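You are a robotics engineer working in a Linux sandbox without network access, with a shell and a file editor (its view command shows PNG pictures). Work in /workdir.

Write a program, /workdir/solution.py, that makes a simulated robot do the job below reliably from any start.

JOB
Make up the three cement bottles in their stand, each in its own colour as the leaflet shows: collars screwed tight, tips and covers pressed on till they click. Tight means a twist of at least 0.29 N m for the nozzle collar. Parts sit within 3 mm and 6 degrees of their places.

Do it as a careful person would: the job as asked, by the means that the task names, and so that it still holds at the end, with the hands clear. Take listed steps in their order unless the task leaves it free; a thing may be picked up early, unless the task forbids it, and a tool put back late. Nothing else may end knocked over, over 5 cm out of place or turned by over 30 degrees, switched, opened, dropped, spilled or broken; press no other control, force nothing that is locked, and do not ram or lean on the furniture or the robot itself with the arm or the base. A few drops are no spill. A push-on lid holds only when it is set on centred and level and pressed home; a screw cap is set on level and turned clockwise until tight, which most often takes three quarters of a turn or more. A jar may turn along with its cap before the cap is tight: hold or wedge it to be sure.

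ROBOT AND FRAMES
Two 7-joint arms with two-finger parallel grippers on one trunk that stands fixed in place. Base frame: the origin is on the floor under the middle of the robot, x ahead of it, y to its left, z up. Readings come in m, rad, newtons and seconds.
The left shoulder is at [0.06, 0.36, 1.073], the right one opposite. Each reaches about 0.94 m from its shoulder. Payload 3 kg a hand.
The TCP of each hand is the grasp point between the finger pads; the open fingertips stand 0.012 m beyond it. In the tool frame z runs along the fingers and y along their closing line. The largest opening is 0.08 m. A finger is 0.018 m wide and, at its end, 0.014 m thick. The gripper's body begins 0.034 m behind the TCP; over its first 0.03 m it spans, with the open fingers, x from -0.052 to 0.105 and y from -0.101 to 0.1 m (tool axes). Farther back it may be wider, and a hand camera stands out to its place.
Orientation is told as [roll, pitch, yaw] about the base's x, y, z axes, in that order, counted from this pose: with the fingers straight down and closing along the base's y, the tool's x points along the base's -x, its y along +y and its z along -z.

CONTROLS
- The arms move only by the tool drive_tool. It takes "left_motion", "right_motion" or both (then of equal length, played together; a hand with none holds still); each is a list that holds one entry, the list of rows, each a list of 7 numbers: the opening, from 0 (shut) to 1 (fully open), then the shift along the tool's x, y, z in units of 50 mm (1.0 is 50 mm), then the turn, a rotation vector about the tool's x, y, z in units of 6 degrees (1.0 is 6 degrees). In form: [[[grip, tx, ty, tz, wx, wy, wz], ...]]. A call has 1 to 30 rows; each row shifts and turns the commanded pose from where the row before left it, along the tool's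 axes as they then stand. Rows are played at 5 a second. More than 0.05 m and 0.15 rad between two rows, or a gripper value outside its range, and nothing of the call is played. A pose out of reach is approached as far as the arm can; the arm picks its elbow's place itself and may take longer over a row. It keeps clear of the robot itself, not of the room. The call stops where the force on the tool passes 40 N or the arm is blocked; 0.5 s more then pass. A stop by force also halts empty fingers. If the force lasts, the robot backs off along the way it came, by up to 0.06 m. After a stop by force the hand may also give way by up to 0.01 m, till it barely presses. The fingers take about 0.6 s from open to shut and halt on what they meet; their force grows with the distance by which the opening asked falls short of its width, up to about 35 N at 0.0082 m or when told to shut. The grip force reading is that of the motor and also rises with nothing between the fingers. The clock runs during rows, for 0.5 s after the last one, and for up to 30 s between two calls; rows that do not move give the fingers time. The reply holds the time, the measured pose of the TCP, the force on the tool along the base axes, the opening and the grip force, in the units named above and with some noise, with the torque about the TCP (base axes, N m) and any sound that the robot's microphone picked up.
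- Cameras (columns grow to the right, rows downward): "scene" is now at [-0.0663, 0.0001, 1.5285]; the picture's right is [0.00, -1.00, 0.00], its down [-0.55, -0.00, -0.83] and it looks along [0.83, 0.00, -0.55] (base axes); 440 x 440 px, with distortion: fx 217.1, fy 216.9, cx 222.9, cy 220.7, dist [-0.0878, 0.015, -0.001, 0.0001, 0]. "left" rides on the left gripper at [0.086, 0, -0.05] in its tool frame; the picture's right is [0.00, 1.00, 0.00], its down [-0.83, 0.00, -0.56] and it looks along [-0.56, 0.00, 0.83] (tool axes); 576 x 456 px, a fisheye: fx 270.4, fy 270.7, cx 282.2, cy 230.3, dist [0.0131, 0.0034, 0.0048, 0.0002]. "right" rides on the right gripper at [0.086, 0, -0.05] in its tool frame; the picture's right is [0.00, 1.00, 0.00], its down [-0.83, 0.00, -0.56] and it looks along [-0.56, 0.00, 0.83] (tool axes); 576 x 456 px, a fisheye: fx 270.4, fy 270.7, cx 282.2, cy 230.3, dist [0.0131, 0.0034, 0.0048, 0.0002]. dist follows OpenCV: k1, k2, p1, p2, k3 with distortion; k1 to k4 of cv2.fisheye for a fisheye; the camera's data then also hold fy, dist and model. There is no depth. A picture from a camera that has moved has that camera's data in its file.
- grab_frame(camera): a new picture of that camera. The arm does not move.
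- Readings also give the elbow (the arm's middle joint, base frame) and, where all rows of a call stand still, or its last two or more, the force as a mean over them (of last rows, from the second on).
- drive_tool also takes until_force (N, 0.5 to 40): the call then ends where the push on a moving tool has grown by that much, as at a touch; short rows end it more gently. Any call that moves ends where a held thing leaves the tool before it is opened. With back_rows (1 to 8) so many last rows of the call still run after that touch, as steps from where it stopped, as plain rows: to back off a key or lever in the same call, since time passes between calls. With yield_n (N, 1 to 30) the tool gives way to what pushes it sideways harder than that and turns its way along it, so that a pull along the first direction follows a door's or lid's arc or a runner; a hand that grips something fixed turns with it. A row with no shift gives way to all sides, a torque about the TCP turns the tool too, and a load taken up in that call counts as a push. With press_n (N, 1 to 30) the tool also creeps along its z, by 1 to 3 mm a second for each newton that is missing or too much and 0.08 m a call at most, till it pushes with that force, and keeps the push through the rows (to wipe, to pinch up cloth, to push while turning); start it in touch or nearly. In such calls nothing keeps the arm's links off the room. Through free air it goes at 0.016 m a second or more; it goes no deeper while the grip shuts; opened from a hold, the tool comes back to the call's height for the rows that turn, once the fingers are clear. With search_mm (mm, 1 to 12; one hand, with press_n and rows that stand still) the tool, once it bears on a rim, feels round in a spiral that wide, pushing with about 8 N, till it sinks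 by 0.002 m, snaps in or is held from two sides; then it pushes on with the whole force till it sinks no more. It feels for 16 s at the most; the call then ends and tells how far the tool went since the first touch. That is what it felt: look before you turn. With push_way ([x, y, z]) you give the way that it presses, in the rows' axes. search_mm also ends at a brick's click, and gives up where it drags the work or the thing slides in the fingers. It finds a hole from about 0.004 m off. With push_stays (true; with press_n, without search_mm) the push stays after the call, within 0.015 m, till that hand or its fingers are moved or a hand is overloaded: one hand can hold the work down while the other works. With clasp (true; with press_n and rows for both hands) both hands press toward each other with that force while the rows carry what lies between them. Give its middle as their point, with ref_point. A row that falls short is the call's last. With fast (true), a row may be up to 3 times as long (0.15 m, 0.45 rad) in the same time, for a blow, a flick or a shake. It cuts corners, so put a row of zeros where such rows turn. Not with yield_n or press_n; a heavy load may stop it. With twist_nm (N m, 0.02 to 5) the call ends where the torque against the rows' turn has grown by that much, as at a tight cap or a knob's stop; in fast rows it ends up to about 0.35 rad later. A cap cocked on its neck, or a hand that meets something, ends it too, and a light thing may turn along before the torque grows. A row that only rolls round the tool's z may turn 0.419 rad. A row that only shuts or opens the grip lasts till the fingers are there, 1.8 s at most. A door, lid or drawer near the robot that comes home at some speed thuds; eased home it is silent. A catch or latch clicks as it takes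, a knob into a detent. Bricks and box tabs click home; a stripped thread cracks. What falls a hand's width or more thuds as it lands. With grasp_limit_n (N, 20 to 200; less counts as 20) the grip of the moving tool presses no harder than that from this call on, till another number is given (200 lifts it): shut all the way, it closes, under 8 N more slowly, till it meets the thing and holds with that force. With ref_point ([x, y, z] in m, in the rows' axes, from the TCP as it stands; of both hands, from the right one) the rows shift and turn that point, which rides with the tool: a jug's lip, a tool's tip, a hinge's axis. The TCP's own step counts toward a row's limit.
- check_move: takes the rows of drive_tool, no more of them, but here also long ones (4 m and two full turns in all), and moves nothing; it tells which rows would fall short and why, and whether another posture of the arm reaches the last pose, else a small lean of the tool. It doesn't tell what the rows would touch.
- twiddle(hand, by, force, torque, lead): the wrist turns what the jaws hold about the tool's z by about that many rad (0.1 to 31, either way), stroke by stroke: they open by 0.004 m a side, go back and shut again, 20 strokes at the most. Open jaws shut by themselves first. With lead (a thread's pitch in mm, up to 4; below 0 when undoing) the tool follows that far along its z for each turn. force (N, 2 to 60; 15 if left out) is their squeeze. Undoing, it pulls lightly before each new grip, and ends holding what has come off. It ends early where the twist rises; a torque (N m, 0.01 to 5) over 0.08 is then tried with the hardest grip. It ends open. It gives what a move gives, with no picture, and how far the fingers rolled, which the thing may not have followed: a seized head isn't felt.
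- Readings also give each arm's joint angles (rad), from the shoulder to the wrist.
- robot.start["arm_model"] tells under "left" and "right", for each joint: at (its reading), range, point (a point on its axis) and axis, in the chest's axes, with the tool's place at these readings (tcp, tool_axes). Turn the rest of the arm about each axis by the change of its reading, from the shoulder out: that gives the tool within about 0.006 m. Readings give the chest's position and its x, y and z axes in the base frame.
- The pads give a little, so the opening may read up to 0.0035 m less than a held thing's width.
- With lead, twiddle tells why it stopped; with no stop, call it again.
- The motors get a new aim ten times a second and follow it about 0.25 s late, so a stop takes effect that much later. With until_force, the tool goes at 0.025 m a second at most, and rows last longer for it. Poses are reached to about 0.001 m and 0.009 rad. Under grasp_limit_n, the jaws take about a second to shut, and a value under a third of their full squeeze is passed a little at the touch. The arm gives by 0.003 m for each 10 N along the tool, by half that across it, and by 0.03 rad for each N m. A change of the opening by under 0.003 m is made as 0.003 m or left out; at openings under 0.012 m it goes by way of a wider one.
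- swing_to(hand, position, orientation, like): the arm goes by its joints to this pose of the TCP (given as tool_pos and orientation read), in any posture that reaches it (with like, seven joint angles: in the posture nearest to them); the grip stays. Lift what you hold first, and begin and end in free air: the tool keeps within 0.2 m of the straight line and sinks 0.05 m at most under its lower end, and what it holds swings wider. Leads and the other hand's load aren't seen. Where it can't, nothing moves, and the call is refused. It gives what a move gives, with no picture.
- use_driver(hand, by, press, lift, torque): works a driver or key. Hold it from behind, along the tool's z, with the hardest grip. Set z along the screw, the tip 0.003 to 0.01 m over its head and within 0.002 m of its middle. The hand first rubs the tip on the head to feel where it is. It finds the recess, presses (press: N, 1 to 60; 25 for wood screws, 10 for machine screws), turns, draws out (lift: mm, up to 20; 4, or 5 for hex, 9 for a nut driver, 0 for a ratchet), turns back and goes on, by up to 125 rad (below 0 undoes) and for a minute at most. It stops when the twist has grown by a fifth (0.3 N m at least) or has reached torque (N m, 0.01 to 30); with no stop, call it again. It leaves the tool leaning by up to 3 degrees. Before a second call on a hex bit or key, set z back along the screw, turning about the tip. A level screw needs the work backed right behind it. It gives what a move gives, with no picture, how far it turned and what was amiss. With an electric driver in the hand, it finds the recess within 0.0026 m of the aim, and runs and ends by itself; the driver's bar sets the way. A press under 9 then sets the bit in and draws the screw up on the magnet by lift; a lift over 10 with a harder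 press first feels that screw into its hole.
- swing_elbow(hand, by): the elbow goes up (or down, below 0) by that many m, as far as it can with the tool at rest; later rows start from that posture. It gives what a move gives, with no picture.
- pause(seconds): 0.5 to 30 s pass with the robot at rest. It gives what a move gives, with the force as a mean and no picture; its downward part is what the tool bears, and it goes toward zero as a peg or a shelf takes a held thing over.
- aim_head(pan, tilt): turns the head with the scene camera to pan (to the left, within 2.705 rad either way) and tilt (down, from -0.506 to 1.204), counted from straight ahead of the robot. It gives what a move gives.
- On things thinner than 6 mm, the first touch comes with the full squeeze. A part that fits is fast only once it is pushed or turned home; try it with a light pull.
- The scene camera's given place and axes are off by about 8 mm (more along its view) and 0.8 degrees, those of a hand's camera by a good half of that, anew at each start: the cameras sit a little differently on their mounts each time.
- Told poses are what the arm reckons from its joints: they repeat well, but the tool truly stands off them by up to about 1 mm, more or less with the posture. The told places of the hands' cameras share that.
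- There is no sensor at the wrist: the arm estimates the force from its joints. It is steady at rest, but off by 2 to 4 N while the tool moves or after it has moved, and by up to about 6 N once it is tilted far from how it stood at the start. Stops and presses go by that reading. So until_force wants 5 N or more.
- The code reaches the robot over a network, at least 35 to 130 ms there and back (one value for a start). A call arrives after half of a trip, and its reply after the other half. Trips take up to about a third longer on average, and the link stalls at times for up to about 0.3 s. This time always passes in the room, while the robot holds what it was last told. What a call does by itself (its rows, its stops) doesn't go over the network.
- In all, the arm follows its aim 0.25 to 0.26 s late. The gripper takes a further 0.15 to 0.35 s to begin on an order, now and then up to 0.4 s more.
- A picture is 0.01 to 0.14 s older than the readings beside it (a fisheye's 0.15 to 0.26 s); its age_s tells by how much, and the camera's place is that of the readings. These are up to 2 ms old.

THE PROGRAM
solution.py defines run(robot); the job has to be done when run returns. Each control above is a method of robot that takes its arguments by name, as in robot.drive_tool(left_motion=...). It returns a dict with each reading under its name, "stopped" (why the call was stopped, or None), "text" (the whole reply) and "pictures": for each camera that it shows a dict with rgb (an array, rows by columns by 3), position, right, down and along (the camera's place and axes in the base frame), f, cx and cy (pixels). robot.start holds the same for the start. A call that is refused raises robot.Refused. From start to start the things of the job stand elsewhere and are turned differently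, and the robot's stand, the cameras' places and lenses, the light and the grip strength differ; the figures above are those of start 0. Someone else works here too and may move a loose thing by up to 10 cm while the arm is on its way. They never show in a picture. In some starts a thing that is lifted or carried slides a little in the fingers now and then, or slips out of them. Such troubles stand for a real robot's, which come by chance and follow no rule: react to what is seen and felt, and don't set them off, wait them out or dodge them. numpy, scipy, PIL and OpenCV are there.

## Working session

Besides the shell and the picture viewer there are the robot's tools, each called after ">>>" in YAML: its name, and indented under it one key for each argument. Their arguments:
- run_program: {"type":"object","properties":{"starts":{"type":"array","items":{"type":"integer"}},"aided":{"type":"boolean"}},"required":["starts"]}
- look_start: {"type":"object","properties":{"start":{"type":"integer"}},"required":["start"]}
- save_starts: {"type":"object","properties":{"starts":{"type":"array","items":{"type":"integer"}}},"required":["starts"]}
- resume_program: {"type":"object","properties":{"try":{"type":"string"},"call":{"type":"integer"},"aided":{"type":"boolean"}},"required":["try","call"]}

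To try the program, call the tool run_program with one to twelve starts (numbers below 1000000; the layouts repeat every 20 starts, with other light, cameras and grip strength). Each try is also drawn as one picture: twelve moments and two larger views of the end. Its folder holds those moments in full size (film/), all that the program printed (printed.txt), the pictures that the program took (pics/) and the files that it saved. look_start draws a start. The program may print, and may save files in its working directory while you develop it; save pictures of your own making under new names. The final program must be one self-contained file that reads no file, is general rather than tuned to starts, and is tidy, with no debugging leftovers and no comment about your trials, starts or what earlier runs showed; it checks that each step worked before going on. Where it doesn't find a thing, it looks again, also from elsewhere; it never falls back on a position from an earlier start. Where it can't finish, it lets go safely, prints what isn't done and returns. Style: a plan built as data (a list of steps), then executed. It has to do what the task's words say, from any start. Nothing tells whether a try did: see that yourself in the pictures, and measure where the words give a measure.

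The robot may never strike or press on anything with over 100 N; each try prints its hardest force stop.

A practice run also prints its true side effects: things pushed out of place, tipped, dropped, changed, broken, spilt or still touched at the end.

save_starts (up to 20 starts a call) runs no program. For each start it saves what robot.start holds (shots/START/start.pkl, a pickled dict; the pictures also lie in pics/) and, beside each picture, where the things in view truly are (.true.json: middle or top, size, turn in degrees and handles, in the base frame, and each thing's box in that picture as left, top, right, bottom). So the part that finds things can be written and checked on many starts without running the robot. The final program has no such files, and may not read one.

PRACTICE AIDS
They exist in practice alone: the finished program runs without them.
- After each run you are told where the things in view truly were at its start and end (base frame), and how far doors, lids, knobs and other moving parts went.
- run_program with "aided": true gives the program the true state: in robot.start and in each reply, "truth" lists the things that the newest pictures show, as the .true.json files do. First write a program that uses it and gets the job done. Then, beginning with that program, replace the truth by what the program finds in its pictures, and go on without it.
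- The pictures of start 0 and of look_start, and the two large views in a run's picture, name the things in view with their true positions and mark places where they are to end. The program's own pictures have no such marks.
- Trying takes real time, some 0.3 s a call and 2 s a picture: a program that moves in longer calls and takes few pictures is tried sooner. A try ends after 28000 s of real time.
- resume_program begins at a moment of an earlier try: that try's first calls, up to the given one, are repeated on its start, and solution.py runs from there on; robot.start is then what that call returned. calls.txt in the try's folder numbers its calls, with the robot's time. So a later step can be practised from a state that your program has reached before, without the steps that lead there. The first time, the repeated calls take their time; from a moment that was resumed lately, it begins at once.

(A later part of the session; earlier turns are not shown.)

```bash
cd /workdir; cut -c1-230 runs/028_start1/printed.txt | head -120
```

```text
== #0 t=0 real 0 cpu 1: find the stand and the parts
   #12 stand NO [ 518.4  121.6 1080.8] yaw 36.0 m 0.00 [([0.755, 0.055, 0.742], -90.0)]
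   #12 stand ok [753.8  53.5 753.4] yaw -0.2 m 0.98 [([0.755, 0.055, 0.742], -90.0)]
   #21 search cpu 2.3
      found blue collar [ 830.1 -304.5  728. ] iou 0.90 err [ 0.1  0.5 -0.2] tilt 0.0/0 yaw -90.0
      found blue tip [ 750.4 -234.6  736.3] iou 0.88 err [0.4 0.4 0.7] tilt 0.0/0 yaw -90.0
      found blue cover [ 680.2 -284.7  736.8] iou 0.93 err [0.2 0.3 0.8] tilt 0.0/0 yaw -90.0
      found green collar [ 830.4 -184.2  727.7] iou 0.88 err [ 0.4  0.8 -0.5] tilt 0.0/0 yaw -90.0
      found green tip [ 750.2 -284.6  737.3] iou 0.85 err [0.2 0.4 1.7] tilt 0.0/0 yaw -90.0
      found green cover [ 679.9 -234.6  737.2] iou 0.91 err [-0.1  0.4  1.2] tilt 0.0/0 yaw -90.0
      found yellow bottle [738.2 -16.3 742.5] iou 0.56 err [-107.5 -359.2  -23.5] tilt 90.0/0 yaw -90.0
      found yellow collar [ 830.9 -244.4  727. ] iou 0.94 err [ 0.9  0.6 -1.3] tilt 0.0/0 yaw -90.0
      found yellow tip [ 750.5 -184.4  735.1] iou 0.84 err [ 0.5  0.6 -0.5] tilt 0.0/0 yaw -90.0
      found yellow cover [ 680.  -184.5  736.2] iou 0.90 err [0.  0.5 0.2] tilt 0.0/0 yaw -90.0
   #30 search cpu 0.3
      found blue bottle [718.1 384.2 730.5] iou 0.74 err [-1.9 -0.8  2.5] tilt 0.0/0 yaw -90.0
      found green bottle [806.9 329.2 729.5] iou 0.86 err [-3.1 -0.8  1.5] tilt 0.0/0 yaw -90.0
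== #30 t=39 real 69 cpu 8: stand the blue bottle in its pocket
   grasp blue bottle left cost 0.01 yaw 0 lean 0 cam 0.00 goal 0 cpu 0.6
   #38 blue bottle ok [719.4 384.8 727.8] moved 3.0 m 0.88 sh 0.97 err [-0.6 -0.1 -0.2] tilt 0.2/0 yaw -90.0
   grasp blue bottle left cost 0.00 yaw 0 lean 0 cam 0.00 goal 0 cpu 0.6
   #53 load False d [ 0.2  0.1 -1. ] rot [-0.  -0.5  0. ] m 0.71 sh 0.99 w 41.3 | prior err [-0.7 -0.4 -0.1] tilt 0.1/0 yaw -90.0 | fit err [-1.3 -0.4  0.9] tilt 0.5/0 yaw -90.0
   #60 stand ok [754.5  54.7 754.9] yaw -0.0 m 0.88 [([0.755, 0.055, 0.742], -90.0)]
   #60 load False d [ 0.1  0.1 -0.8] rot [-0.  -0.4  0. ] m 0.76 sh 0.98 w 41.3 | prior err [-0.9  0.4  0. ] tilt 0.2/0 yaw -105.0 | fit err [-1.2  0.5  0.8] tilt 0.6/0 yaw -105.0
   #69 load False d [ 0.2  0.  -0.8] rot [-0.1 -0.3  0. ] m 0.70 sh 0.99 w 41.3 | prior err [-0.8  0.4 -0.1] tilt 0.3/0 yaw -105.0 | fit err [-1.2  0.5  0.7] tilt 0.1/0 yaw -105.0
   #70 drive_tool stopped in row 8 (left hand): the force on the tool changed by as much as was asked; the c []
   #80 blue bottle ok [753.5 129.6 734.3] moved 0.8 m 0.79 sh 0.90 err [-1.2 -0.3  0.3] tilt 0.5/0 yaw -105.0
== #80 t=93 real 170 cpu 12: stand the green bottle in its pocket
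   grasp green bottle left cost 0.01 yaw 0 lean 0 cam 0.00 goal 0 cpu 0.6
   #88 green bottle ok [809.3 329.5 728.3] moved 2.7 m 0.88 sh 0.98 err [-0.7 -0.3  0.3] tilt 0.3/0 yaw -90.0
   grasp green bottle left cost 0.00 yaw 0 lean 0 cam 0.00 goal 0 cpu 0.7
   #105 load False d [-0.2  0.2 -0.1] rot [-0.3 -0.4 -0. ] m 0.72 sh 0.99 w 41.3 | prior err [-1.2  0.3  0.6] tilt 0.1/0 yaw -90.0 | fit err [-1.2  0.3  0.8] tilt 0.4/0 yaw -90.0
   #106 drive_tool stopped in row 4 (left hand): the held thing left the tool; the commanded pose is now the  []
stand the green bottle in its pocket: the left hand was stopped: stopped in row 4 (left hand): the held thing left the tool; the commanded pose is now the measured one
== #106 t=122 real 211 cpu 14: back off
back off: the green bottle is not between the fingers
== #107 t=124 real 212 cpu 14: stand the green bottle in its pocket
   #115 search cpu 0.1
      found green bottle [802.8 350.8 748.4] iou 0.84 err [-3.2  0.7 -0.6] tilt 90.0/90 yaw 23.0
   grasp green bottle left cost 0.14 yaw -58 lean 21 cam -0.26 goal 2 cpu 0.4
   #123 pause  ['heard: thud, thud']
   #124 green bottle ok [802.3 347.7 748. ] moved 3.2 m 0.65 sh 0.78 err [ 0.4 -0.3 -0.5] tilt 89.2/90 yaw 23.0
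   #124 search cpu 0.0
      not found blue collar [([0.83, -0.305, 0.743], 0, -90.0), ([0.83, -0.185, 0.743], 0, -90.0), ([0.83, -0.245, 0.743], 0, -90.0)]
   #124 search cpu 0.0
      not found blue tip [([0.75, -0.235, 0.752], 0, -90.0), ([0.75, -0.285, 0.752], 0, -90.0), ([0.75, -0.185, 0.752], 0, -90.0)]
   #124 search cpu 0.0
      not found blue cover [([0.68, -0.285, 0.75], 0, -90.0), ([0.68, -0.235, 0.75], 0, -90.0), ([0.68, -0.185, 0.75], 0, -90.0)]
   #124 search cpu 0.1
      not found green collar [([0.83, -0.305, 0.743], 0, -90.0), ([0.83, -0.185, 0.743], 0, -90.0), ([0.83, -0.245, 0.743], 0, -90.0)]
   #124 search cpu 0.0
      not found green tip [([0.75, -0.235, 0.752], 0, -90.0), ([0.75, -0.285, 0.752], 0, -90.0), ([0.75, -0.185, 0.752], 0, -90.0)]
   #124 search cpu 0.1
      not found green cover [([0.68, -0.285, 0.75], 0, -90.0), ([0.68, -0.235, 0.75], 0, -90.0), ([0.68, -0.185, 0.75], 0, -90.0)]
   #124 search cpu 0.0
      not found yellow bottle [([0.755, 0.13, 0.772], 0, -105.0), ([0.787, 0.383, 0.749], 90, 23.0), ([0.671, 0.815, 0.025], 91, 3.0)]
   #124 search cpu 0.0
      not found yellow collar [([0.83, -0.305, 0.743], 0, -90.0), ([0.83, -0.185, 0.743], 0, -90.0), ([0.83, -0.245, 0.743], 0, -90.0)]
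   #124 search cpu 0.0
      not found yellow tip [([0.75, -0.235, 0.752], 0, -90.0), ([0.75, -0.285, 0.752], 0, -90.0), ([0.75, -0.185, 0.752], 0, -90.0)]
   grasp green bottle left cost 0.12 yaw -65 lean 21 cam -0.24 goal 2 cpu 0.4
stand the green bottle in its pocket: the green bottle is not between the open fingers
== #139 t=158 real 255 cpu 16: back off
== #140 t=160 real 257 cpu 16: stand the green bottle in its pocket
   grasp green bottle left cost 0.12 yaw -65 lean 21 cam -0.24 goal 2 cpu 0.4
   #148 green bottle ok [801.4 348.  748.5] moved 1.1 m 0.82 sh 0.81 err [ 0.1  0.3 -0.1] tilt 89.3/90 yaw 23.0
   #148 search cpu 0.0
      not found blue collar [([0.83, -0.305, 0.743], 0, -90.0), ([0.83, -0.185, 0.743], 0, -90.0), ([0.83, -0.245, 0.743], 0, -90.0)]
   #148 search cpu 0.0
      not found blue tip [([0.75, -0.235, 0.752], 0, -90.0), ([0.75, -0.285, 0.752], 0, -90.0), ([0.75, -0.185, 0.752], 0, -90.0)]
   #148 search cpu 0.0
      not found blue cover [([0.68, -0.285, 0.75], 0, -90.0), ([0.68, -0.235, 0.75], 0, -90.0), ([0.68, -0.185, 0.75], 0, -90.0)]
   #148 search cpu 0.1
      not found green tip [([0.75, -0.235, 0.752], 0, -90.0), ([0.75, -0.285, 0.752], 0, -90.0), ([0.75, -0.185, 0.752], 0, -90.0)]
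   #148 search cpu 0.1
      not found green cover [([0.68, -0.285, 0.75], 0, -90.0), ([0.68, -0.235, 0.75], 0, -90.0), ([0.68, -0.185, 0.75], 0, -90.0)]
   #148 search cpu 0.0
      not found yellow bottle [([0.755, 0.13, 0.772], 0, -105.0), ([0.787, 0.383, 0.749], 90, 23.0), ([0.671, 0.815, 0.025], 91, 3.0)]
   #148 search cpu 0.0
      not found yellow collar [([0.83, -0.305, 0.743], 0, -90.0), ([0.83, -0.185, 0.743], 0, -90.0), ([0.83, -0.245, 0.743], 0, -90.0)]
   #148 search cpu 0.0
      not found yellow tip [([0.75, -0.235, 0.752], 0, -90.0), ([0.75, -0.285, 0.752], 0, -90.0), ([0.75, -0.185, 0.752], 0, -90.0)]
   #148 search cpu 0.0
      not found yellow cover [([0.68, -0.285, 0.75], 0, -90.0), ([0.68, -0.235, 0.75], 0, -90.0), ([0.68, -0.185, 0.75], 0, -90.0)]
   grasp green bottle left cost 0.12 yaw -66 lean 21 cam -0.25 goal 2 cpu 0.5
stand the green bottle in its pocket: the green bottle is not between the open fingers
== #160 t=179 real 285 cpu 18: back off
== #161 t=181 real 286 cpu 18: stand the green bottle in its pocket
   grasp green bottle left cost 0.12 yaw -66 lean 21 cam -0.25 goal 2 cpu 0.5
   #169 green bottle ok [801.4 347.8 748.4] moved 0.3 m 0.83 sh 0.84 err [ 0.2  0.1 -0.1] tilt 89.3/90 yaw 23.0
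   #169 search cpu 0.0
      not found blue collar [([0.83, -0.305, 0.743], 0, -90.0), ([0.83, -0.185, 0.743], 0, -90.0), ([0.83, -0.245, 0.743], 0, -90.0)]
   #169 search cpu 0.0
      not found blue tip [([0.75, -0.235, 0.752], 0, -90.0), ([0.75, -0.285, 0.752], 0, -90.0), ([0.75, -0.185, 0.752], 0, -90.0)]
   #169 search cpu 0.0
      not found blue cover [([0.68, -0.285, 0.75], 0, -90.0), ([0.68, -0.235, 0.75], 0, -90.0), ([0.68, -0.185, 0.75], 0, -90.0)]
   #169 search cpu 0.1
      not found green tip [([0.75, -0.235, 0.752], 0, -90.0), ([0.75, -0.285, 0.752], 0, -90.0), ([0.75, -0.185, 0.752], 0, -90.0)]
   #169 search cpu 0.1
      not found green cover [([0.68, -0.285, 0.75], 0, -90.0), ([0.68, -0.235, 0.75], 0, -90.0), ([0.68, -0.185, 0.75], 0, -90.0)]
   #169 search cpu 0.0
      not found yellow bottle [([0.755, 0.13, 0.772], 0, -105.0), ([0.787, 0.383, 0.749], 90, 23.0), ([0.671, 0.815, 0.025], 91, 3.0)]
   #169 search cpu 0.0
      not found yellow collar [([0.83, -0.305, 0.743], 0, -90.0), ([0.83, -0.185, 0.743], 0, -90.0), ([0.83, -0.245, 0.743], 0, -90.0)]
   #169 search cpu 0.0
      not found yellow tip [([0.75, -0.235, 0.752], 0, -90.0), ([0.75, -0.285, 0.752], 0, -90.0), ([0.75, -0.185, 0.752], 0, -90.0)]
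   #169 search cpu 0.0
      not found yellow cover [([0.68, -0.285, 0.75], 0, -90.0), ([0.68, -0.235, 0.75], 0, -90.0), ([0.68, -0.185, 0.75], 0, -90.0)]
   grasp green bottle left cost 0.12 yaw -66 lean 21 cam -0.25 goal 2 cpu 0.5
stand the green bottle in its pocket: the green bottle is not between the open fingers
== #183 t=202 real 320 cpu 20: back off
== #184 t=204 real 322 cpu 20: stand the green bottle in its pocket
   grasp green bottle left cost 0.12 yaw -66 lean 21 cam -0.25 goal 2 cpu 0.5
   #192 green bottle ok [801.3 347.9 748.5] moved 0.2 m 0.83 sh 0.83 err [ 0.1  0.1 -0.1] tilt 89.4/90 yaw 23.0
   #192 search cpu 0.0
      not found blue collar [([0.83, -0.305, 0.743], 0, -90.0), ([0.83, -0.185, 0.743], 0, -90.0), ([0.83, -0.245, 0.743], 0, -90.0)]
   #192 search cpu 0.0
      not found blue tip [([0.75, -0.235, 0.752], 0, -90.0), ([0.75, -0.285, 0.752], 0, -90.0), ([0.75, -0.185, 0.752], 0, -90.0)]
   #192 search cpu 0.0
      not found blue cover [([0.68, -0.285, 0.75], 0, -90.0), ([0.68, -0.235, 0.75], 0, -90.0), ([0.68, -0.185, 0.75], 0, -90.0)]
```

```bash
cd /workdir; grep -v 'not found\|search cpu' runs/028_start0/printed.txt | cut -c1-230 | sed -n 14,92p
```

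```text
      found yellow bottle [807.9 435.6 729.6] iou 0.82 err [-2.1  0.6  1.6] tilt 0.0/0 yaw -90.0
== #30 t=33 real 58 cpu 6: stand the blue bottle in its pocket
   grasp blue bottle left cost 0.01 yaw 0 lean 0 cam 0.00 goal 0 cpu 0.7
   #38 blue bottle ok [719.8 385.2 727.9] moved 3.0 m 0.82 sh 0.94 err [-0.5  0.1 -0.1] tilt 0.5/0 yaw -90.0
   grasp blue bottle left cost 0.00 yaw 0 lean 0 cam 0.00 goal 0 cpu 0.5
   #53 load False d [-0.2  0.   0.4] rot [-0.2  0.3 -0. ] m 0.70 sh 0.96 w 41.2 | prior err [-0.8 -0.  -0.2] tilt 0.5/0 yaw -90.0 | fit err [-0.5 -0.1 -0.6] tilt 0.3/0 yaw -90.0
   #60 stand ok [756.   54.6 753.9] yaw 0.4 m 0.87 [([0.755, 0.055, 0.742], -90.0)]
   #60 load False d [-0.3  0.1  0.6] rot [-0.2  0.4 -0. ] m 0.66 sh 0.93 w 41.2 | prior err [-0.7 -0.3 -0.7] tilt 0.1/1 yaw -105.0 | fit err [-0.2 -0.5 -1.3] tilt 0.5/1 yaw -105.0
   #68 load False d [-0.1 -0.1  0.5] rot [-0.1  0.5 -0. ] m 0.68 sh 0.93 w 41.2 | prior err [-0.6 -0.7  0.3] tilt 0.1/1 yaw -105.0 | fit err [-0.2 -0.9 -0.2] tilt 0.6/1 yaw -105.0
   #69 drive_tool stopped in row 8 (left hand): the force on the tool changed by as much as was asked; the c []
   #79 blue bottle ok [755.4 129.3 733.4] moved 0.4 m 0.57 sh 0.81 err [-0.3 -0.5 -0.6] tilt 1.1/0 yaw -105.0
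== #79 t=81 real 151 cpu 10: stand the green bottle in its pocket
   grasp green bottle left cost 0.06 yaw -30 lean 0 cam 0.00 goal 0 cpu 0.5
   #87 green bottle ok [809.9 329.9 727.9] moved 1.6 m 0.74 sh 0.92 err [-0.3 -0.1 -0.1] tilt 0.3/0 yaw -90.0
   grasp green bottle left cost 0.05 yaw -30 lean 0 cam 0.00 goal 0 cpu 0.7
   #104 load False d [-0.1 -0.1  0.9] rot [-0.1  0.2 -0. ] m 0.67 sh 0.98 w 41.2 | prior err [ 0.3 -0.1  0.1] tilt 0.3/0 yaw -90.0 | fit err [ 0.4 -0.4 -0.8] tilt 0.2/0 yaw -90.0
   #113 stand ok [755.4  54.6 754.2] yaw 0.3 m 0.73 [([0.755, 0.055, 0.742], -90.0)]
   #113 load False d [-0.1 -0.1  0.8] rot [-0.1  0.1 -0. ] m 0.73 sh 0.95 w 41.2 | prior err [-0.3 -0.2  0.2] tilt 0.2/0 yaw -90.0 | fit err [-0.2 -0.4 -0.6] tilt 0.2/0 yaw -90.0
   #122 load False d [ 0.1 -0.1  0.9] rot [-0.1  0.4 -0. ] m 0.68 sh 0.94 w 41.2 | prior err [-0.2  0.1  0.2] tilt 0.2/0 yaw -90.0 | fit err [-0.1 -0.2 -0.7] tilt 0.5/0 yaw -90.0
   #123 drive_tool stopped in row 7 (left hand): the force on the tool changed by as much as was asked; the c []
   #133 green bottle ok [755.6  55.5 733.5] moved 0.9 m 0.53 sh 0.75 err [-0.5  0.  -0.5] tilt 0.7/0 yaw -90.0
== #133 t=133 real 244 cpu 14: stand the yellow bottle in its pocket
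   grasp yellow bottle left cost 0.03 yaw 0 lean 0 cam 0.00 goal 0 cpu 0.5
   #141 yellow bottle ok [810.3 435.  727.6] moved 3.2 m 0.79 sh 0.88 err [-0.1 -0.2 -0.4] tilt 0.6/0 yaw -90.0
   grasp yellow bottle left cost 0.01 yaw 0 lean 0 cam 0.00 goal 0 cpu 0.5
   #157 load False d [ 0.2 -0.3  0. ] rot [0.2 0.4 0. ] m 0.71 sh 0.93 w 41.2 | prior err [-0.5  0.4 -1.1] tilt 0.6/0 yaw -90.0 | fit err [-0.4  0.3 -1.1] tilt 0.2/0 yaw -90.0
   #159 drive_tool stopped in row 5 (left hand): the held thing left the tool; the commanded pose is now the  ['heard: thud']
stand the yellow bottle in its pocket: the yellow bottle is not between the fingers
== #159 t=162 real 291 cpu 17: back off
== #161 t=165 real 294 cpu 17: stand the yellow bottle in its pocket
      found yellow bottle [799.6 354.1 729. ] iou 0.83 err [-0.4  1.1  1. ] tilt 0.0/0 yaw -112.0
   grasp yellow bottle left cost 0.00 yaw 0 lean 0 cam 0.00 goal 0 cpu 0.6
   #176 yellow bottle ok [800.  353.3 728. ] moved 1.4 m 0.78 sh 0.87 err [-0.2  0.1 -0.1] tilt 0.5/0 yaw -112.0
   grasp yellow bottle left cost 0.00 yaw 0 lean 0 cam 0.00 goal 0 cpu 0.6
   #191 load False d [-0.1  0.   0.6] rot [-0.2  0.2 -0. ] m 0.72 sh 0.95 w 41.2 | prior err [-0.8  0.  -0.6] tilt 0.4/0 yaw -112.0 | fit err [-0.6 -0.1 -1.1] tilt 0.3/0 yaw -112.0
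   #200 stand ok [754.9  55.1 754.5] yaw 0.3 m 0.70 [([0.755, 0.055, 0.742], -90.0)]
   #200 load False d [-0.1 -0.   0.6] rot [-0.2  0.3 -0. ] m 0.70 sh 0.92 w 41.2 | prior err [-0.1  0.3  0. ] tilt 0.3/0 yaw -142.0 | fit err [ 0.   0.  -0.6] tilt 0.3/0 yaw -142.0
   #209 load False d [ 0.1 -0.2  0.6] rot [-0.1  0.5 -0. ] m 0.68 sh 0.92 w 41.2 | prior err [ 0.1 -0.2 -0.6] tilt 0.3/0 yaw -143.0 | fit err [ 0.2 -0.5 -1.2] tilt 0.3/0 yaw -143.0
   #210 drive_tool stopped in row 8 (left hand): the force on the tool changed by as much as was asked; the c []
   #220 yellow bottle ok [755.8 -19.8 733.5] moved 0.5 m 0.63 sh 0.74 err [-0.3  0.2 -0.5] tilt 0.2/0 yaw -143.0
== #220 t=225 real 404 cpu 22: set the blue collar on its bottle
   grasp blue collar right cost 0.20 yaw 90 lean 23 cam -0.39 goal 0 cpu 0.4
   #230 blue collar ok [ 830.  -304.1  727.6] moved 2.5 m 0.94 sh 0.89 err [-0.1  0.8 -0.6] tilt 0.6/0 yaw -90.0
   grasp blue collar right cost 0.15 yaw 90 lean 23 cam -0.39 goal 0 cpu 0.3
   #245 load True d [-0.4  0.3 -1.8] rot [-1.8 -0.7  0.7] m 0.43 sh 0.69 w 25.6 | prior err [-0.1  0.9 -1.9] tilt 0.6/3 yaw -90.0 | fit err [ 0.1  0.4 -0.1] tilt 2.2/3 yaw -90.0
   #252 blue bottle ok [755.1 130.2 733.5] moved 0.9 m 0.68 sh 0.81 err [-0.4 -0.  -0.5] tilt 0.8/0 yaw -105.0
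   #252 load False d [ 0.5  0.1 -0.1] rot [-1.   1.6  0.3] m 0.48 sh 0.84 w 25.6 | prior err [-0.2  0.  -0.8] tilt 0.4/2 yaw -151.0 | fit err [-0.2 -0.1 -1. ] tilt 2.4/2 yaw -151.0
   #258 load True d [-0.8  0.1  0.2] rot [-0.9 -7.2  0.6] m 0.38 sh 0.80 w 25.6 | prior err [-0.8  1.  -0.7] tilt 0.2/2 yaw -151.0 | fit err [-1.6  0.4 -0.8] tilt 7.5/2 yaw -151.0
   #267 load True d [-1.1  0.2  0.8] rot [-0.5 -0.7  0.2] m 0.39 sh 0.81 w 25.6 | prior err [-1.  -0.8  0.1] tilt 0.2/8 yaw -136.0 | fit err [-0.3 -0.1 -0.5] tilt 1.0/8 yaw -136.0
   #276 load True d [ 0.7  0.2 -0. ] rot [-0.3  7.2 -0.4] m 0.48 sh 0.84 w 25.6 | prior err [-0.8  0.4 -0.6] tilt 0.3/9 yaw -136.0 | fit err [-0.   1.3 -0.9] tilt 7.5/9 yaw -136.0
set the blue collar on its bottle: the blue collar keeps shifting in the fingers
== #277 t=286 real 499 cpu 25: back off
== #278 t=288 real 501 cpu 25: set the blue collar on its bottle
   #285 blue bottle ok [755.8 130.7 733.1] moved 0.9 m 0.71 sh 0.80 err [-0.   0.3 -0.9] tilt 1.3/0 yaw -105.0
   #285 load False d [ 0.7 -0.1 -0.4] rot [ 0.2  2.  -0.2] m 0.42 sh 0.84 w 25.6 | prior err [ 0.1  1.2 -1.1] tilt 0.4/2 yaw -151.0 | fit err [-0.1  1.1 -1. ] tilt 1.7/2 yaw -151.0
   #293 load False d [ 0.6 -0.  -0.5] rot [ 0.2  0.4 -0.1] m 0.40 sh 0.84 w 25.6 | prior err [ 0.2  0.9 -1.2] tilt 0.2/2 yaw -151.0 | fit err [-0.3  0.7 -0.9] tilt 0.4/2 yaw -151.0
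   #304 blue collar ok [754.  129.8 807.6] moved 1.8 m 0.88 sh 0.89 err [-1.1 -0.2 -0.6] tilt 0.6/0 yaw -152.0
== #304 t=310 real 547 cpu 27: screw the blue collar down
   #314 blue collar ok [754.1 129.9 806.8] moved 0.8 m 0.94 sh 0.93 err [-0.7 -0.  -1.5] tilt 0.5/0 yaw -152.0
   #331 blue collar ok [755.3 130.2 805.3] moved 1.9 m 0.80 sh 0.89 err [-0.6  0.1 -1. ] tilt 0.3/0 yaw -75.0
   #345 blue collar ok [755.2 130.7 803.2] moved 2.1 m 0.73 sh 0.88 err [ 0.2 -0.4 -1. ] tilt 0.2/0 yaw 1.0
   #359 blue collar ok [755.8 130.4 801.4] moved 1.9 m 0.74 sh 0.86 err [-0.1 -0.7 -0.8] tilt 0.3/0 yaw 78.0
   #373 blue collar ok [756.  130.2 799.7] moved 1.7 m 0.76 sh 0.88 err [ 0.1  0.3 -0.5] tilt 0.1/0 yaw 154.0
   #387 blue collar ok [756.  130.5 800. ] moved 0.4 m 0.76 sh 0.86 err [ 0.  -0.5 -0.3] tilt 0.2/0 yaw -130.0
== #388 t=424 real 729 cpu 31: set the green collar on its bottle
   grasp green collar right cost 0.39 yaw -30 lean 14 cam -0.25 goal 0 cpu 0.6
   #398 green collar ok [ 830.1 -185.   727.1] moved 1.1 m 0.83 sh 0.98 err [ 0.2  0.  -1.2] tilt 0.2/0 yaw -90.0
   grasp green collar right cost 0.33 yaw -30 lean 14 cam -0.25 goal 0 cpu 0.6
   #408 load True d [ 0.1 -0.2 -1.7] rot [ 2.9  0.7 -0.7] m 0.54 sh 0.91 w 25.6 | prior err [ 0.2  0.1 -2.3] tilt 0.3/3 yaw -90.0 | fit err [ 0.2  0.7 -0.7] tilt 2.8/3 yaw -90.0
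   #415 green bottle ok [755.8  55.  733.9] moved 0.7 m 0.72 sh 0.76 err [-0.4 -0.3 -0.1] tilt 0.5/0 yaw -90.0
   #415 load False d [-0.  -0.1 -0.2] rot [ 0.4 -1.1 -0.2] m 0.46 sh 0.84 w 25.6 | prior err [-0.4  0.7 -0.6] tilt 0.1/1 yaw -30.0 | fit err [-0.7  0.6 -0.4] tilt 1.3/1 yaw -30.0
   #423 load False d [ 0.2 -0.1 -0.5] rot [ 0.6 -1.8 -0.3] m 0.44 sh 0.85 w 25.6 | prior err [ 0.2  0.2 -0.3] tilt 0.5/1 yaw -30.0 | fit err [-0.5 -0.3  0.1] tilt 2.2/1 yaw -30.0
   #433 green collar ok [756.1  54.7 807.1] moved 1.0 m 0.96 sh 0.93 err [ 0.1  0.7 -1.2] tilt 0.1/0 yaw -30.0
== #433 t=475 real 803 cpu 35: screw the green collar down
   #442 green collar ok [755.8  54.7 806.8] moved 0.4 m 0.94 sh 0.94 err [-0.1  0.7 -1.5] tilt 0.2/0 yaw -30.0
   #457 green collar ok [755.8  54.5 805.3] moved 1.5 m 0.78 sh 0.90 err [-0.1 -0.5 -0.9] tilt 0.4/0 yaw 47.0
   #471 green collar ok [755.6  55.3 803.4] moved 2.1 m 0.69 sh 0.89 err [-0.3 -0.7 -0.8] tilt 0.3/0 yaw 123.0
   #483 green collar ok [756.   55.4 801.3] moved 2.1 m 0.76 sh 0.90 err [ 0.   0.4 -1. ] tilt 0.2/0 yaw -161.0
   #497 green collar ok [756.   55.  799.9] moved 1.5 m 0.77 sh 0.88 err [ 0.  -0.  -0.4] tilt 0.2/0 yaw -85.0
```

```bash
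cd /workdir; for s in 1 2 3 4 5; do echo "== $s"; grep 'load \|#.* search  *[a-z]*[^u]\|short' runs/028_start$s/printed.txt | grep -v 'search cpu' | cut -c1-215; done
```

```text
== 1
   #53 load False d [ 0.2  0.1 -1. ] rot [-0.  -0.5  0. ] m 0.71 sh 0.99 w 41.3 | prior err [-0.7 -0.4 -0.1] tilt 0.1/0 yaw -90.0 | fit err [-1.3 -0.4  0.9] tilt 0.5/0 yaw -90.0
   #60 load False d [ 0.1  0.1 -0.8] rot [-0.  -0.4  0. ] m 0.76 sh 0.98 w 41.3 | prior err [-0.9  0.4  0. ] tilt 0.2/0 yaw -105.0 | fit err [-1.2  0.5  0.8] tilt 0.6/0 yaw -105.0
   #69 load False d [ 0.2  0.  -0.8] rot [-0.1 -0.3  0. ] m 0.70 sh 0.99 w 41.3 | prior err [-0.8  0.4 -0.1] tilt 0.3/0 yaw -105.0 | fit err [-1.2  0.5  0.7] tilt 0.1/0 yaw -105.0
   #105 load False d [-0.2  0.2 -0.1] rot [-0.3 -0.4 -0. ] m 0.72 sh 0.99 w 41.3 | prior err [-1.2  0.3  0.6] tilt 0.1/0 yaw -90.0 | fit err [-1.2  0.3  0.8] tilt 0.4/0 yaw -90.0
   #327 load False d [ 0.2  0.2 -1.1] rot [-1.5  1.7  0.6] m 0.44 sh 0.67 w 25.5 | prior err [-0.3  1.1 -1.1] tilt 0.9/2 yaw -90.0 | fit err [-0.1  0.9 -0.3] tilt 2.2/2 yaw -90.0
   #334 load False d [ 0.3  0.2 -0.1] rot [-0.7  0.4  0.3] m 0.61 sh 0.84 w 25.2 | prior err [-0.5 -0.  -0.2] tilt 0.3/1 yaw -130.0 | fit err [-0.7 -0.1 -0.2] tilt 0.6/1 yaw -130.0
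   #343 load False d [0.  0.2 0.2] rot [-0.8  0.1  0.3] m 0.55 sh 0.82 w 25.2 | prior err [-0.3  0.3  0.1] tilt 0.3/1 yaw -130.0 | fit err [-0.2  0.3 -0. ] tilt 0.7/1 yaw -130.0
== 2
   #69 load False d [ 0.9 -0.1 -0.6] rot [ 0.2 -0.3  0. ] m 0.71 sh 0.97 w 41.0 | prior err [ 1.  -0.5  1.3] tilt 0.8/0 yaw -83.0 | fit err [-0.1 -0.4  1.9] tilt 1.1/0 yaw -83.0
   #76 load False d [ 0.9 -0.1 -0.5] rot [ 0.3 -0.2  0. ] m 0.73 sh 0.97 w 41.0 | prior err [ 0.7 -0.5  1.2] tilt 0.0/1 yaw -98.0 | fit err [-0.3 -0.2  1.7] tilt 0.3/1 yaw -98.0
   #82 load False d [ 0.7 -0.2  0.3] rot [0.3 0.4 0. ] m 0.71 sh 0.98 w 41.0 | prior err [ 0.5 -0.9  1.2] tilt 0.0/1 yaw -98.0 | fit err [ 0.1 -0.8  0.9] tilt 0.5/1 yaw -98.0
   #117 load False d [ 0.5  0.1 -0.5] rot [-0.1 -0.8 -0. ] m 0.71 sh 0.98 w 41.3 | prior err [ 1.  -0.9  1.1] tilt 0.3/0 yaw -90.0 | fit err [-0.1 -0.8  1.5] tilt 1.0/0 yaw -90.0
   #126 load False d [ 0.5  0.  -0.4] rot [ 0.1 -0.7  0. ] m 0.71 sh 0.98 w 41.3 | prior err [ 0.2 -0.9  1.1] tilt 0.3/1 yaw -120.0 | fit err [-0.6 -0.4  1.4] tilt 0.4/1 yaw -120.0
   #135 load False d [0.3 0.  0.3] rot [ 0.  -0.2  0. ] m 0.67 sh 0.98 w 41.3 | prior err [ 0.9 -0.6  0.9] tilt 0.3/0 yaw -120.0 | fit err [ 0.6 -0.3  0.6] tilt 0.4/0 yaw -120.0
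   #176 load True d [-1.3  0.3 -1.9] rot [-1.3 -0.4  0.5] m 0.34 sh 0.62 w 25.8 | prior err [-0.3 -0.4 -1.7] tilt 0.2/4 yaw -90.0 | fit err [-0.2 -0.1  0.5] tilt 1.3/4 yaw -90.0
   #183 load False d [ 0.6  0.2 -0.2] rot [-1.8  0.8  0.7] m 0.54 sh 0.81 w 25.6 | prior err [0.5 0.6 0.6] tilt 0.3/2 yaw -150.0 | fit err [0.2 0.1 0.5] tilt 1.8/2 yaw -150.0
   #192 load False d [ 0.7  0.  -0.1] rot [-1.4  1.3  0.5] m 0.47 sh 0.82 w 25.6 | prior err [ 0.2 -0.1  1.1] tilt 0.1/2 yaw -151.0 | fit err [ 0.1 -0.6  0.9] tilt 1.9/2 yaw -151.0
   #311 load True d [-1.7 -0.  -1.1] rot [-1.  -0.6  0.2] m 0.63 sh 0.93 w 25.5 | prior err [ 0.2  0.2 -1. ] tilt 0.3/2 yaw -90.0 | fit err [ 1.1 -0.6  0.4] tilt 1.3/2 yaw -90.0
   #318 load False d [ 0.3  0.1 -0.2] rot [-0.1  0.7  0. ] m 0.50 sh 0.86 w 25.5 | prior err [0.3 0.  0.9] tilt 0.4/1 yaw -30.0 | fit err [ 0.1 -0.   1. ] tilt 0.6/1 yaw -30.0
   #327 load False d [ 0.1  0.2 -0.2] rot [-0.2 -1.7  0.1] m 0.51 sh 0.86 w 25.5 | prior err [1.  0.2 0.2] tilt 0.1/1 yaw -30.0 | fit err [0.4 0.  0.3] tilt 1.7/1 yaw -30.0
== 3
   #57 load False d [ 0.1 -0.1  0.4] rot [0.1 0.1 0. ] m 0.72 sh 0.98 w 41.4 | prior err [-0.2 -0.7  0.8] tilt 0.6/0 yaw -90.0 | fit err [-0.3 -0.8  0.4] tilt 0.6/0 yaw -90.0
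   #64 load False d [ 0.2 -0.1  0.4] rot [0.1 0.1 0. ] m 0.74 sh 0.96 w 41.4 | prior err [ 0.4 -0.8  0.5] tilt 0.3/1 yaw -105.0 | fit err [ 0.2 -0.8  0.2] tilt 0.4/1 yaw -105.0
   #72 load False d [ 0.4 -0.2  0.3] rot [0.2 0.2 0. ] m 0.74 sh 0.96 w 41.4 | prior err [ 0.3 -1.   1.2] tilt 0.3/0 yaw -105.0 | fit err [ 0.1 -1.   0.9] tilt 0.0/0 yaw -105.0
   #110 load False d [ 0.4 -0.2  0.3] rot [0.2 0.2 0. ] m 0.75 sh 0.98 w 41.4 | prior err [-0.2 -0.4  1.1] tilt 0.9/0 yaw -90.0 | fit err [-0.5 -0.5  0.8] tilt 0.7/0 yaw -90.0
   #119 load False d [ 0.4 -0.2  0.4] rot [0.2 0.3 0. ] m 0.69 sh 0.98 w 41.4 | prior err [ 0.1 -0.9  0.4] tilt 0.1/1 yaw -120.0 | fit err [-0.2 -0.9  0. ] tilt 0.3/1 yaw -120.0
   #125 load False d [ 0.4 -0.3  0.7] rot [0.3 0.6 0. ] m 0.66 sh 0.97 w 41.4 | prior err [ 0.6 -0.2  1. ] tilt 0.1/1 yaw -120.0 | fit err [ 0.5 -0.3  0.3] tilt 0.5/1 yaw -120.0
   #179 load False d [ 0.   0.1 -0.7] rot [-0.2  0.  -0. ] m 0.72 sh 0.97 w 41.5 | prior err [-0.  -0.7 -0.9] tilt 0.7/0 yaw -90.0 | fit err [-0.  -0.7 -0.2] tilt 0.5/0 yaw -90.0
   #188 load False d [ 0.   0.1 -0.7] rot [-0.1  0.1 -0. ] m 0.72 sh 0.97 w 41.5 | prior err [-0.4 -0.6 -0. ] tilt 0.3/1 yaw -120.0 | fit err [-0.4 -0.6  0.7] tilt 0.4/1 yaw -120.0
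   #197 load False d [-0.1  0.  -0.3] rot [-0.1  0.4 -0. ] m 0.70 sh 0.97 w 41.5 | prior err [ 0.1 -0.2  0.2] tilt 0.1/1 yaw -121.0 | fit err [ 0.4 -0.4  0.5] tilt 0.3/1 yaw -121.0
   #232 load True d [-1.3  0.1 -2.7] rot [-2.8  1.7  1.1] m 0.45 sh 0.67 w 25.8 | prior err [-0.9 -1.6 -3.3] tilt 0.9/5 yaw -90.0 | fit err [-0.3 -1.1 -0.3] tilt 3.2/5 yaw -90.0
   #239 load False d [-0.1  0.2  0. ] rot [-0.8 -0.9  0.4] m 0.57 sh 0.82 w 25.8 | prior err [ 0.9 -0.6 -0.2] tilt 0.3/1 yaw -150.0 | fit err [ 0.8 -0.7 -0.2] tilt 1.1/1 yaw -150.0
   #247 load False d [-0.2  0.1  0.1] rot [-0.5 -1.2  0.3] m 0.48 sh 0.82 w 25.8 | prior err [ 0.   0.1 -0.2] tilt 0.3/1 yaw -150.0 | fit err [-0.   0.1 -0.2] tilt 1.2/1 yaw -150.0
   #362 load False d [ 0.4  0.  -0.2] rot [-0.1  0.3  0. ] m 0.60 sh 0.93 w 25.3 | prior err [ 0.6 -0.3 -0.1] tilt 0.1/0 yaw -90.0 | fit err [ 0.3 -0.2  0. ] tilt 0.2/0 yaw -90.0
   #369 load False d [ 0.5  0.  -0.5] rot [ 0. -1. -0.] m 0.57 sh 0.88 w 25.3 | prior err [0.9 0.2 0.2] tilt 0.2/0 yaw -30.0 | fit err [ 0.2 -0.2  0.6] tilt 1.2/0 yaw -30.0
   #376 load True d [ 0.3  0.  -1. ] rot [-0.1 -7.6  0. ] m 0.63 sh 0.86 w 25.3 | prior err [ 0.3 -0.5 -0.5] tilt 0.1/0 yaw -30.0 | fit err [-1.8 -1.7  0.3] tilt 7.7/0 yaw -30.0
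   #385 load True d [ 0.2 -0.   0.2] rot [-0.2  4.2  0. ] m 0.53 sh 0.86 w 25.3 | prior err [-1.5 -0.9  0.8] tilt 0.3/8 yaw -31.0 | fit err [-0.7 -0.5  0.6] tilt 4.4/8 yaw -31.0
   #394 load True d [-0.   0.  -0.4] rot [ 0.2 -5.6 -0. ] m 0.58 sh 0.85 w 25.3 | prior err [-0.1 -1.   0.4] tilt 0.1/3 yaw -30.0 | fit err [-1.4 -1.7  0.7] tilt 5.7/3 yaw -30.0
   #403 load True d [ 0.2 -0.   0.5] rot [-0.1  7.6  0. ] m 0.58 sh 0.85 w 25.3 | prior err [-2.2 -1.2  1.5] tilt 0.2/9 yaw -30.0 | fit err [-0.6 -0.4  0.8] tilt 7.5/9 yaw -30.0
   #410 load True d [-0.4  0.  -0.3] rot [ 0.  -6.1  0. ] m 0.58 sh 0.85 w 25.3 | prior err [-0.7 -1.2  0.1] tilt 0.0/1 yaw -30.0 | fit err [-1.8 -1.8  0.4] tilt 6.1/1 yaw -30.0
   #415 load False d [-0.   0.  -0.2] rot [-0.  -1.5  0. ] m 0.50 sh 0.84 w 25.3 | prior err [-1.1 -1.2  1. ] tilt 0.1/7 yaw -31.0 | fit err [-1.4 -1.4  1.2] tilt 1.6/7 yaw -31.0
   #526 load False d [-0.3  0.1 -0.5] rot [-1.3 -0.1  0. ] m 0.61 sh 0.94 w 24.9 | prior err [ 0.8  0.1 -1.2] tilt 0.4/2 yaw -90.0 | fit err [ 1.1 -0.1 -0.8] tilt 1.7/2 yaw -90.0
   #533 load False d [-0.6 -0.1  0.1] rot [-0.5  1.3  0. ] m 0.65 sh 0.94 w 24.9 | prior err [ 0.7  0.3 -1. ] tilt 0.2/2 yaw -75.0 | fit err [ 1.6  0.6 -1.2] tilt 1.2/2 yaw -75.0
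   #542 load False d [-0.8 -0.1  0.4] rot [-0.4  1.4  0. ] m 0.58 sh 0.94 w 24.9 | prior err [ 0.4 -0.2 -1.7] tilt 0.3/2 yaw -75.0 | fit err [ 1.5  0.2 -2.1] tilt 1.6/2 yaw -75.0
== 4
   #49 load False d [-0.2 -0.3  0.2] rot [0.3 0.1 0. ] m 0.69 sh 0.95 w 41.4 | prior err [-0.4 -0.1  0.4] tilt 0.4/0 yaw -90.0 | fit err [-0.1 -0.2  0.2] tilt 0.2/0 yaw -90.0
   #56 load False d [-0.4 -0.3  0.3] rot [0.3 0.1 0. ] m 0.68 sh 0.91 w 41.4 | prior err [-0.2 -0.3  0.7] tilt 0.3/0 yaw -105.0 | fit err [ 0.2 -0.5  0.4] tilt 0.3/0 yaw -105.0
   #65 load False d [-0.2 -0.2  0.2] rot [0.3 0.2 0. ] m 0.60 sh 0.91 w 41.4 | prior err [ 0.2 -0.2  0.1] tilt 0.2/0 yaw -105.0 | fit err [ 0.4 -0.3 -0.1] tilt 0.1/0 yaw -105.0
   #98 load False d [-0.1 -0.   0.2] rot [-0.1 -0.4 -0. ] m 0.73 sh 0.97 w 41.4 | prior err [-0.  -0.4  0.6] tilt 0.2/0 yaw -90.0 | fit err [-0.2 -0.5  0.4] tilt 0.5/0 yaw -90.0
   #107 load False d [-0.6 -0.1  1. ] rot [ 0. -0.  0.] m 0.71 sh 0.93 w 41.4 | prior err [-0.6  0.1  1.2] tilt 0.3/0 yaw -120.0 | fit err [-0.1 -0.2  0.2] tilt 0.3/0 yaw -120.0
   #116 load False d [-0.4 -0.1  0.9] rot [0.  0.1 0. ] m 0.64 sh 0.90 w 41.4 | prior err [ 0.4 -0.4  0.7] tilt 0.3/0 yaw -120.0 | fit err [ 0.7 -0.6 -0.2] tilt 0.3/0 yaw -120.0
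   #157 load True d [-0.9  0.3 -1.9] rot [-1.4 -0.3  0.6] m 0.39 sh 0.62 w 25.7 | prior err [-0.9 -0.3 -2. ] tilt 0.5/3 yaw -90.0 | fit err [-0.8 -0.3  0.1] tilt 1.6/3 yaw -90.0
   #164 load False d [ 0.1  0.1 -0. ] rot [-0.7  0.9  0.2] m 0.33 sh 0.77 w 25.7 | prior err [-1.  -0.1  0.2] tilt 0.0/2 yaw -150.0 | fit err [-0.8 -0.1  0.2] tilt 1.2/2 yaw -150.0
   #173 load False d [-0.4  0.2  0.2] rot [-0.2  0.2  0.1] m 0.30 sh 0.75 w 25.7 | prior err [-0.6  0.4  0.1] tilt 0.1/2 yaw -150.0 | fit err [-0.2  0.8  0. ] tilt 0.4/2 yaw -150.0
   #294 load True d [-1.3 -0.2 -1.7] rot [ 4.   0.2 -1.1] m 0.51 sh 0.88 w 25.9 | prior err [-1.9 -0.4 -2.4] tilt 0.5/5 yaw -90.0 | fit err [-0.7 -0.1 -0.4] tilt 4.1/5 yaw -90.0
   #301 load False d [-0.1 -0.2 -0.1] rot [ 0.8 -0.3 -0.2] m 0.42 sh 0.82 w 25.9 | prior err [-0.3  0.7 -0.5] tilt 0.4/1 yaw -29.0 | fit err [-0.4  0.7 -0.5] tilt 1.2/1 yaw -29.0
   #310 load False d [-0.5 -0.1  0.2] rot [ 0.4 -2.6 -0.3] m 0.53 sh 0.83 w 25.9 | prior err [-0.1 -0.4 -0.4] tilt 0.4/1 yaw -29.0 | fit err [-0.2 -0.5 -0.5] tilt 2.8/1 yaw -29.0
== 5
   #55 load False d [ 0.3 -0.1 -0.2] rot [0.1 0.4 0. ] m 0.71 sh 0.97 w 41.3 | prior err [ 0.2  0.1 -0. ] tilt 0.3/0 yaw -90.0 | fit err [0.2 0.  0.2] tilt 0.3/0 yaw -90.0
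   #62 load False d [ 0.3 -0.1 -0.2] rot [0.1 0.4 0. ] m 0.72 sh 0.96 w 41.3 | prior err [-0.3 -0.   0.2] tilt 0.1/0 yaw -105.0 | fit err [-0.4 -0.   0.3] tilt 0.4/0 yaw -105.0
   #68 load False d [ 0.5 -0.1 -0.2] rot [0.1 0.5 0. ] m 0.69 sh 0.96 w 41.3 | prior err [-0.8 -0.4 -0.4] tilt 0.1/0 yaw -105.0 | fit err [-1.  -0.5 -0.2] tilt 0.5/0 yaw -105.0
stand the blue bottle in its pocket: the blue bottle stopped 14 mm short of the floor of its pocket
   #77 load True d [ 4.   0.4 -0.1] rot [-0.4  6.5 -0. ] m 0.50 sh 0.99 w 41.3 | prior err [ 1.8 -0.7 -0.1] tilt 0.1/10 yaw -105.0 | fit err [ 2.1 -0.6 -0.2] tilt 6.6/10 yaw -105.0
   #86 load True d [ 4.3 -0.6 -0.7] rot [ 0.5  4.  -0.1] m 0.72 sh 0.98 w 41.3 | prior err [ 1.6 -0.3 -0.8] tilt 0.0/4 yaw -105.0 | fit err [-0.1 -0.1 -0.6] tilt 4.1/4 yaw -105.0
   #93 load False d [ 0.3 -0.  -0.1] rot [ 0.   0.1 -0. ] m 0.70 sh 0.97 w 41.3 | prior err [-0.1 -0.5  0. ] tilt 0.3/0 yaw -105.0 | fit err [-0.2 -0.5  0.1] tilt 0.4/0 yaw -105.0
   #131 load False d [-0.6  0.   0.8] rot [-0.1  0.1  0. ] m 0.73 sh 0.99 w 41.3 | prior err [-0.4 -0.1  1.1] tilt 0.2/0 yaw -90.0 | fit err [ 0.3 -0.2  0.3] tilt 0.2/0 yaw -90.0
   #140 load False d [-0.6 -0.1  0.8] rot [ 0.  0. -0.] m 0.73 sh 0.98 w 41.3 | prior err [-0.3  0.4  0.8] tilt 0.2/0 yaw -120.0 | fit err [0.2 0.1 0. ] tilt 0.3/0 yaw -120.0
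   #149 load True d [-0.6 -0.2  1.2] rot [ 0.1  0.4 -0. ] m 0.74 sh 0.97 w 41.3 | prior err [-0.2 -0.3  0.7] tilt 0.4/0 yaw -120.0 | fit err [ 0.5 -0.8 -0.5] tilt 0.7/0 yaw -120.0
   #158 load False d [ 0.1  0.1 -0.4] rot [-0.  -0.2 -0. ] m 0.73 sh 0.97 w 41.3 | prior err [ 0.5 -0.2 -1. ] tilt 0.4/1 yaw -120.0 | fit err [ 0.2  0.  -0.6] tilt 0.7/1 yaw -120.0
   #193 load True d [-1.   0.2 -1.3] rot [-1.3  1.2  0.5] m 0.38 sh 0.66 w 25.6 | prior err [-0.3  0.3 -1.9] tilt 0.8/3 yaw -90.0 | fit err [-0.1  1.  -0.3] tilt 1.3/3 yaw -90.0
   #200 load False d [ 1.  -0.1 -0.6] rot [-1.2  0.3  0.5] m 0.44 sh 0.80 w 25.6 | prior err [ 0.2  0.2 -0.2] tilt 0.6/2 yaw -150.0 | fit err [-0.6 -0.7 -0. ] tilt 1.0/2 yaw -150.0
   #208 load False d [ 0.9 -0.1 -0.5] rot [-1.2  0.7  0.5] m 0.45 sh 0.81 w 25.6 | prior err [ 0.2  0.2 -0.6] tilt 0.2/2 yaw -150.0 | fit err [-0.4 -0.6 -0.5] tilt 1.3/2 yaw -150.0
   #327 load False d [ 0.2  0.  -0.7] rot [-1.5  0.2  0.4] m 0.56 sh 0.92 w 25.6 | prior err [ 0.2 -0.3 -1.3] tilt 0.4/2 yaw -90.0 | fit err [-0.3 -0.5 -0.7] tilt 1.4/2 yaw -90.0
   #334 load False d [ 0.4 -0.1 -1. ] rot [-1.2 -0.1  0.3] m 0.44 sh 0.85 w 25.6 | prior err [-0.1  0.5 -0.9] tilt 0.3/2 yaw -30.0 | fit err [-0.5 -0.2 -0. ] tilt 1.0/2 yaw -30.0
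   #342 load True d [ 0.4 -0.1 -1.1] rot [-1.1 -0.7  0.3] m 0.44 sh 0.86 w 25.6 | prior err [ 0.7  0.4 -1. ] tilt 0.4/2 yaw -30.0 | fit err [ 0.1 -0.3 -0.1] tilt 1.6/2 yaw -30.0
   #347 load False d [-0.2  0.1 -0. ] rot [-0.3 -1.2  0.1] m 0.52 sh 0.86 w 25.6 | prior err [-0.3 -0.8 -0.3] tilt 0.2/1 yaw -30.0 | fit err [-0.4 -0.9 -0.3] tilt 1.1/1 yaw -30.0
```

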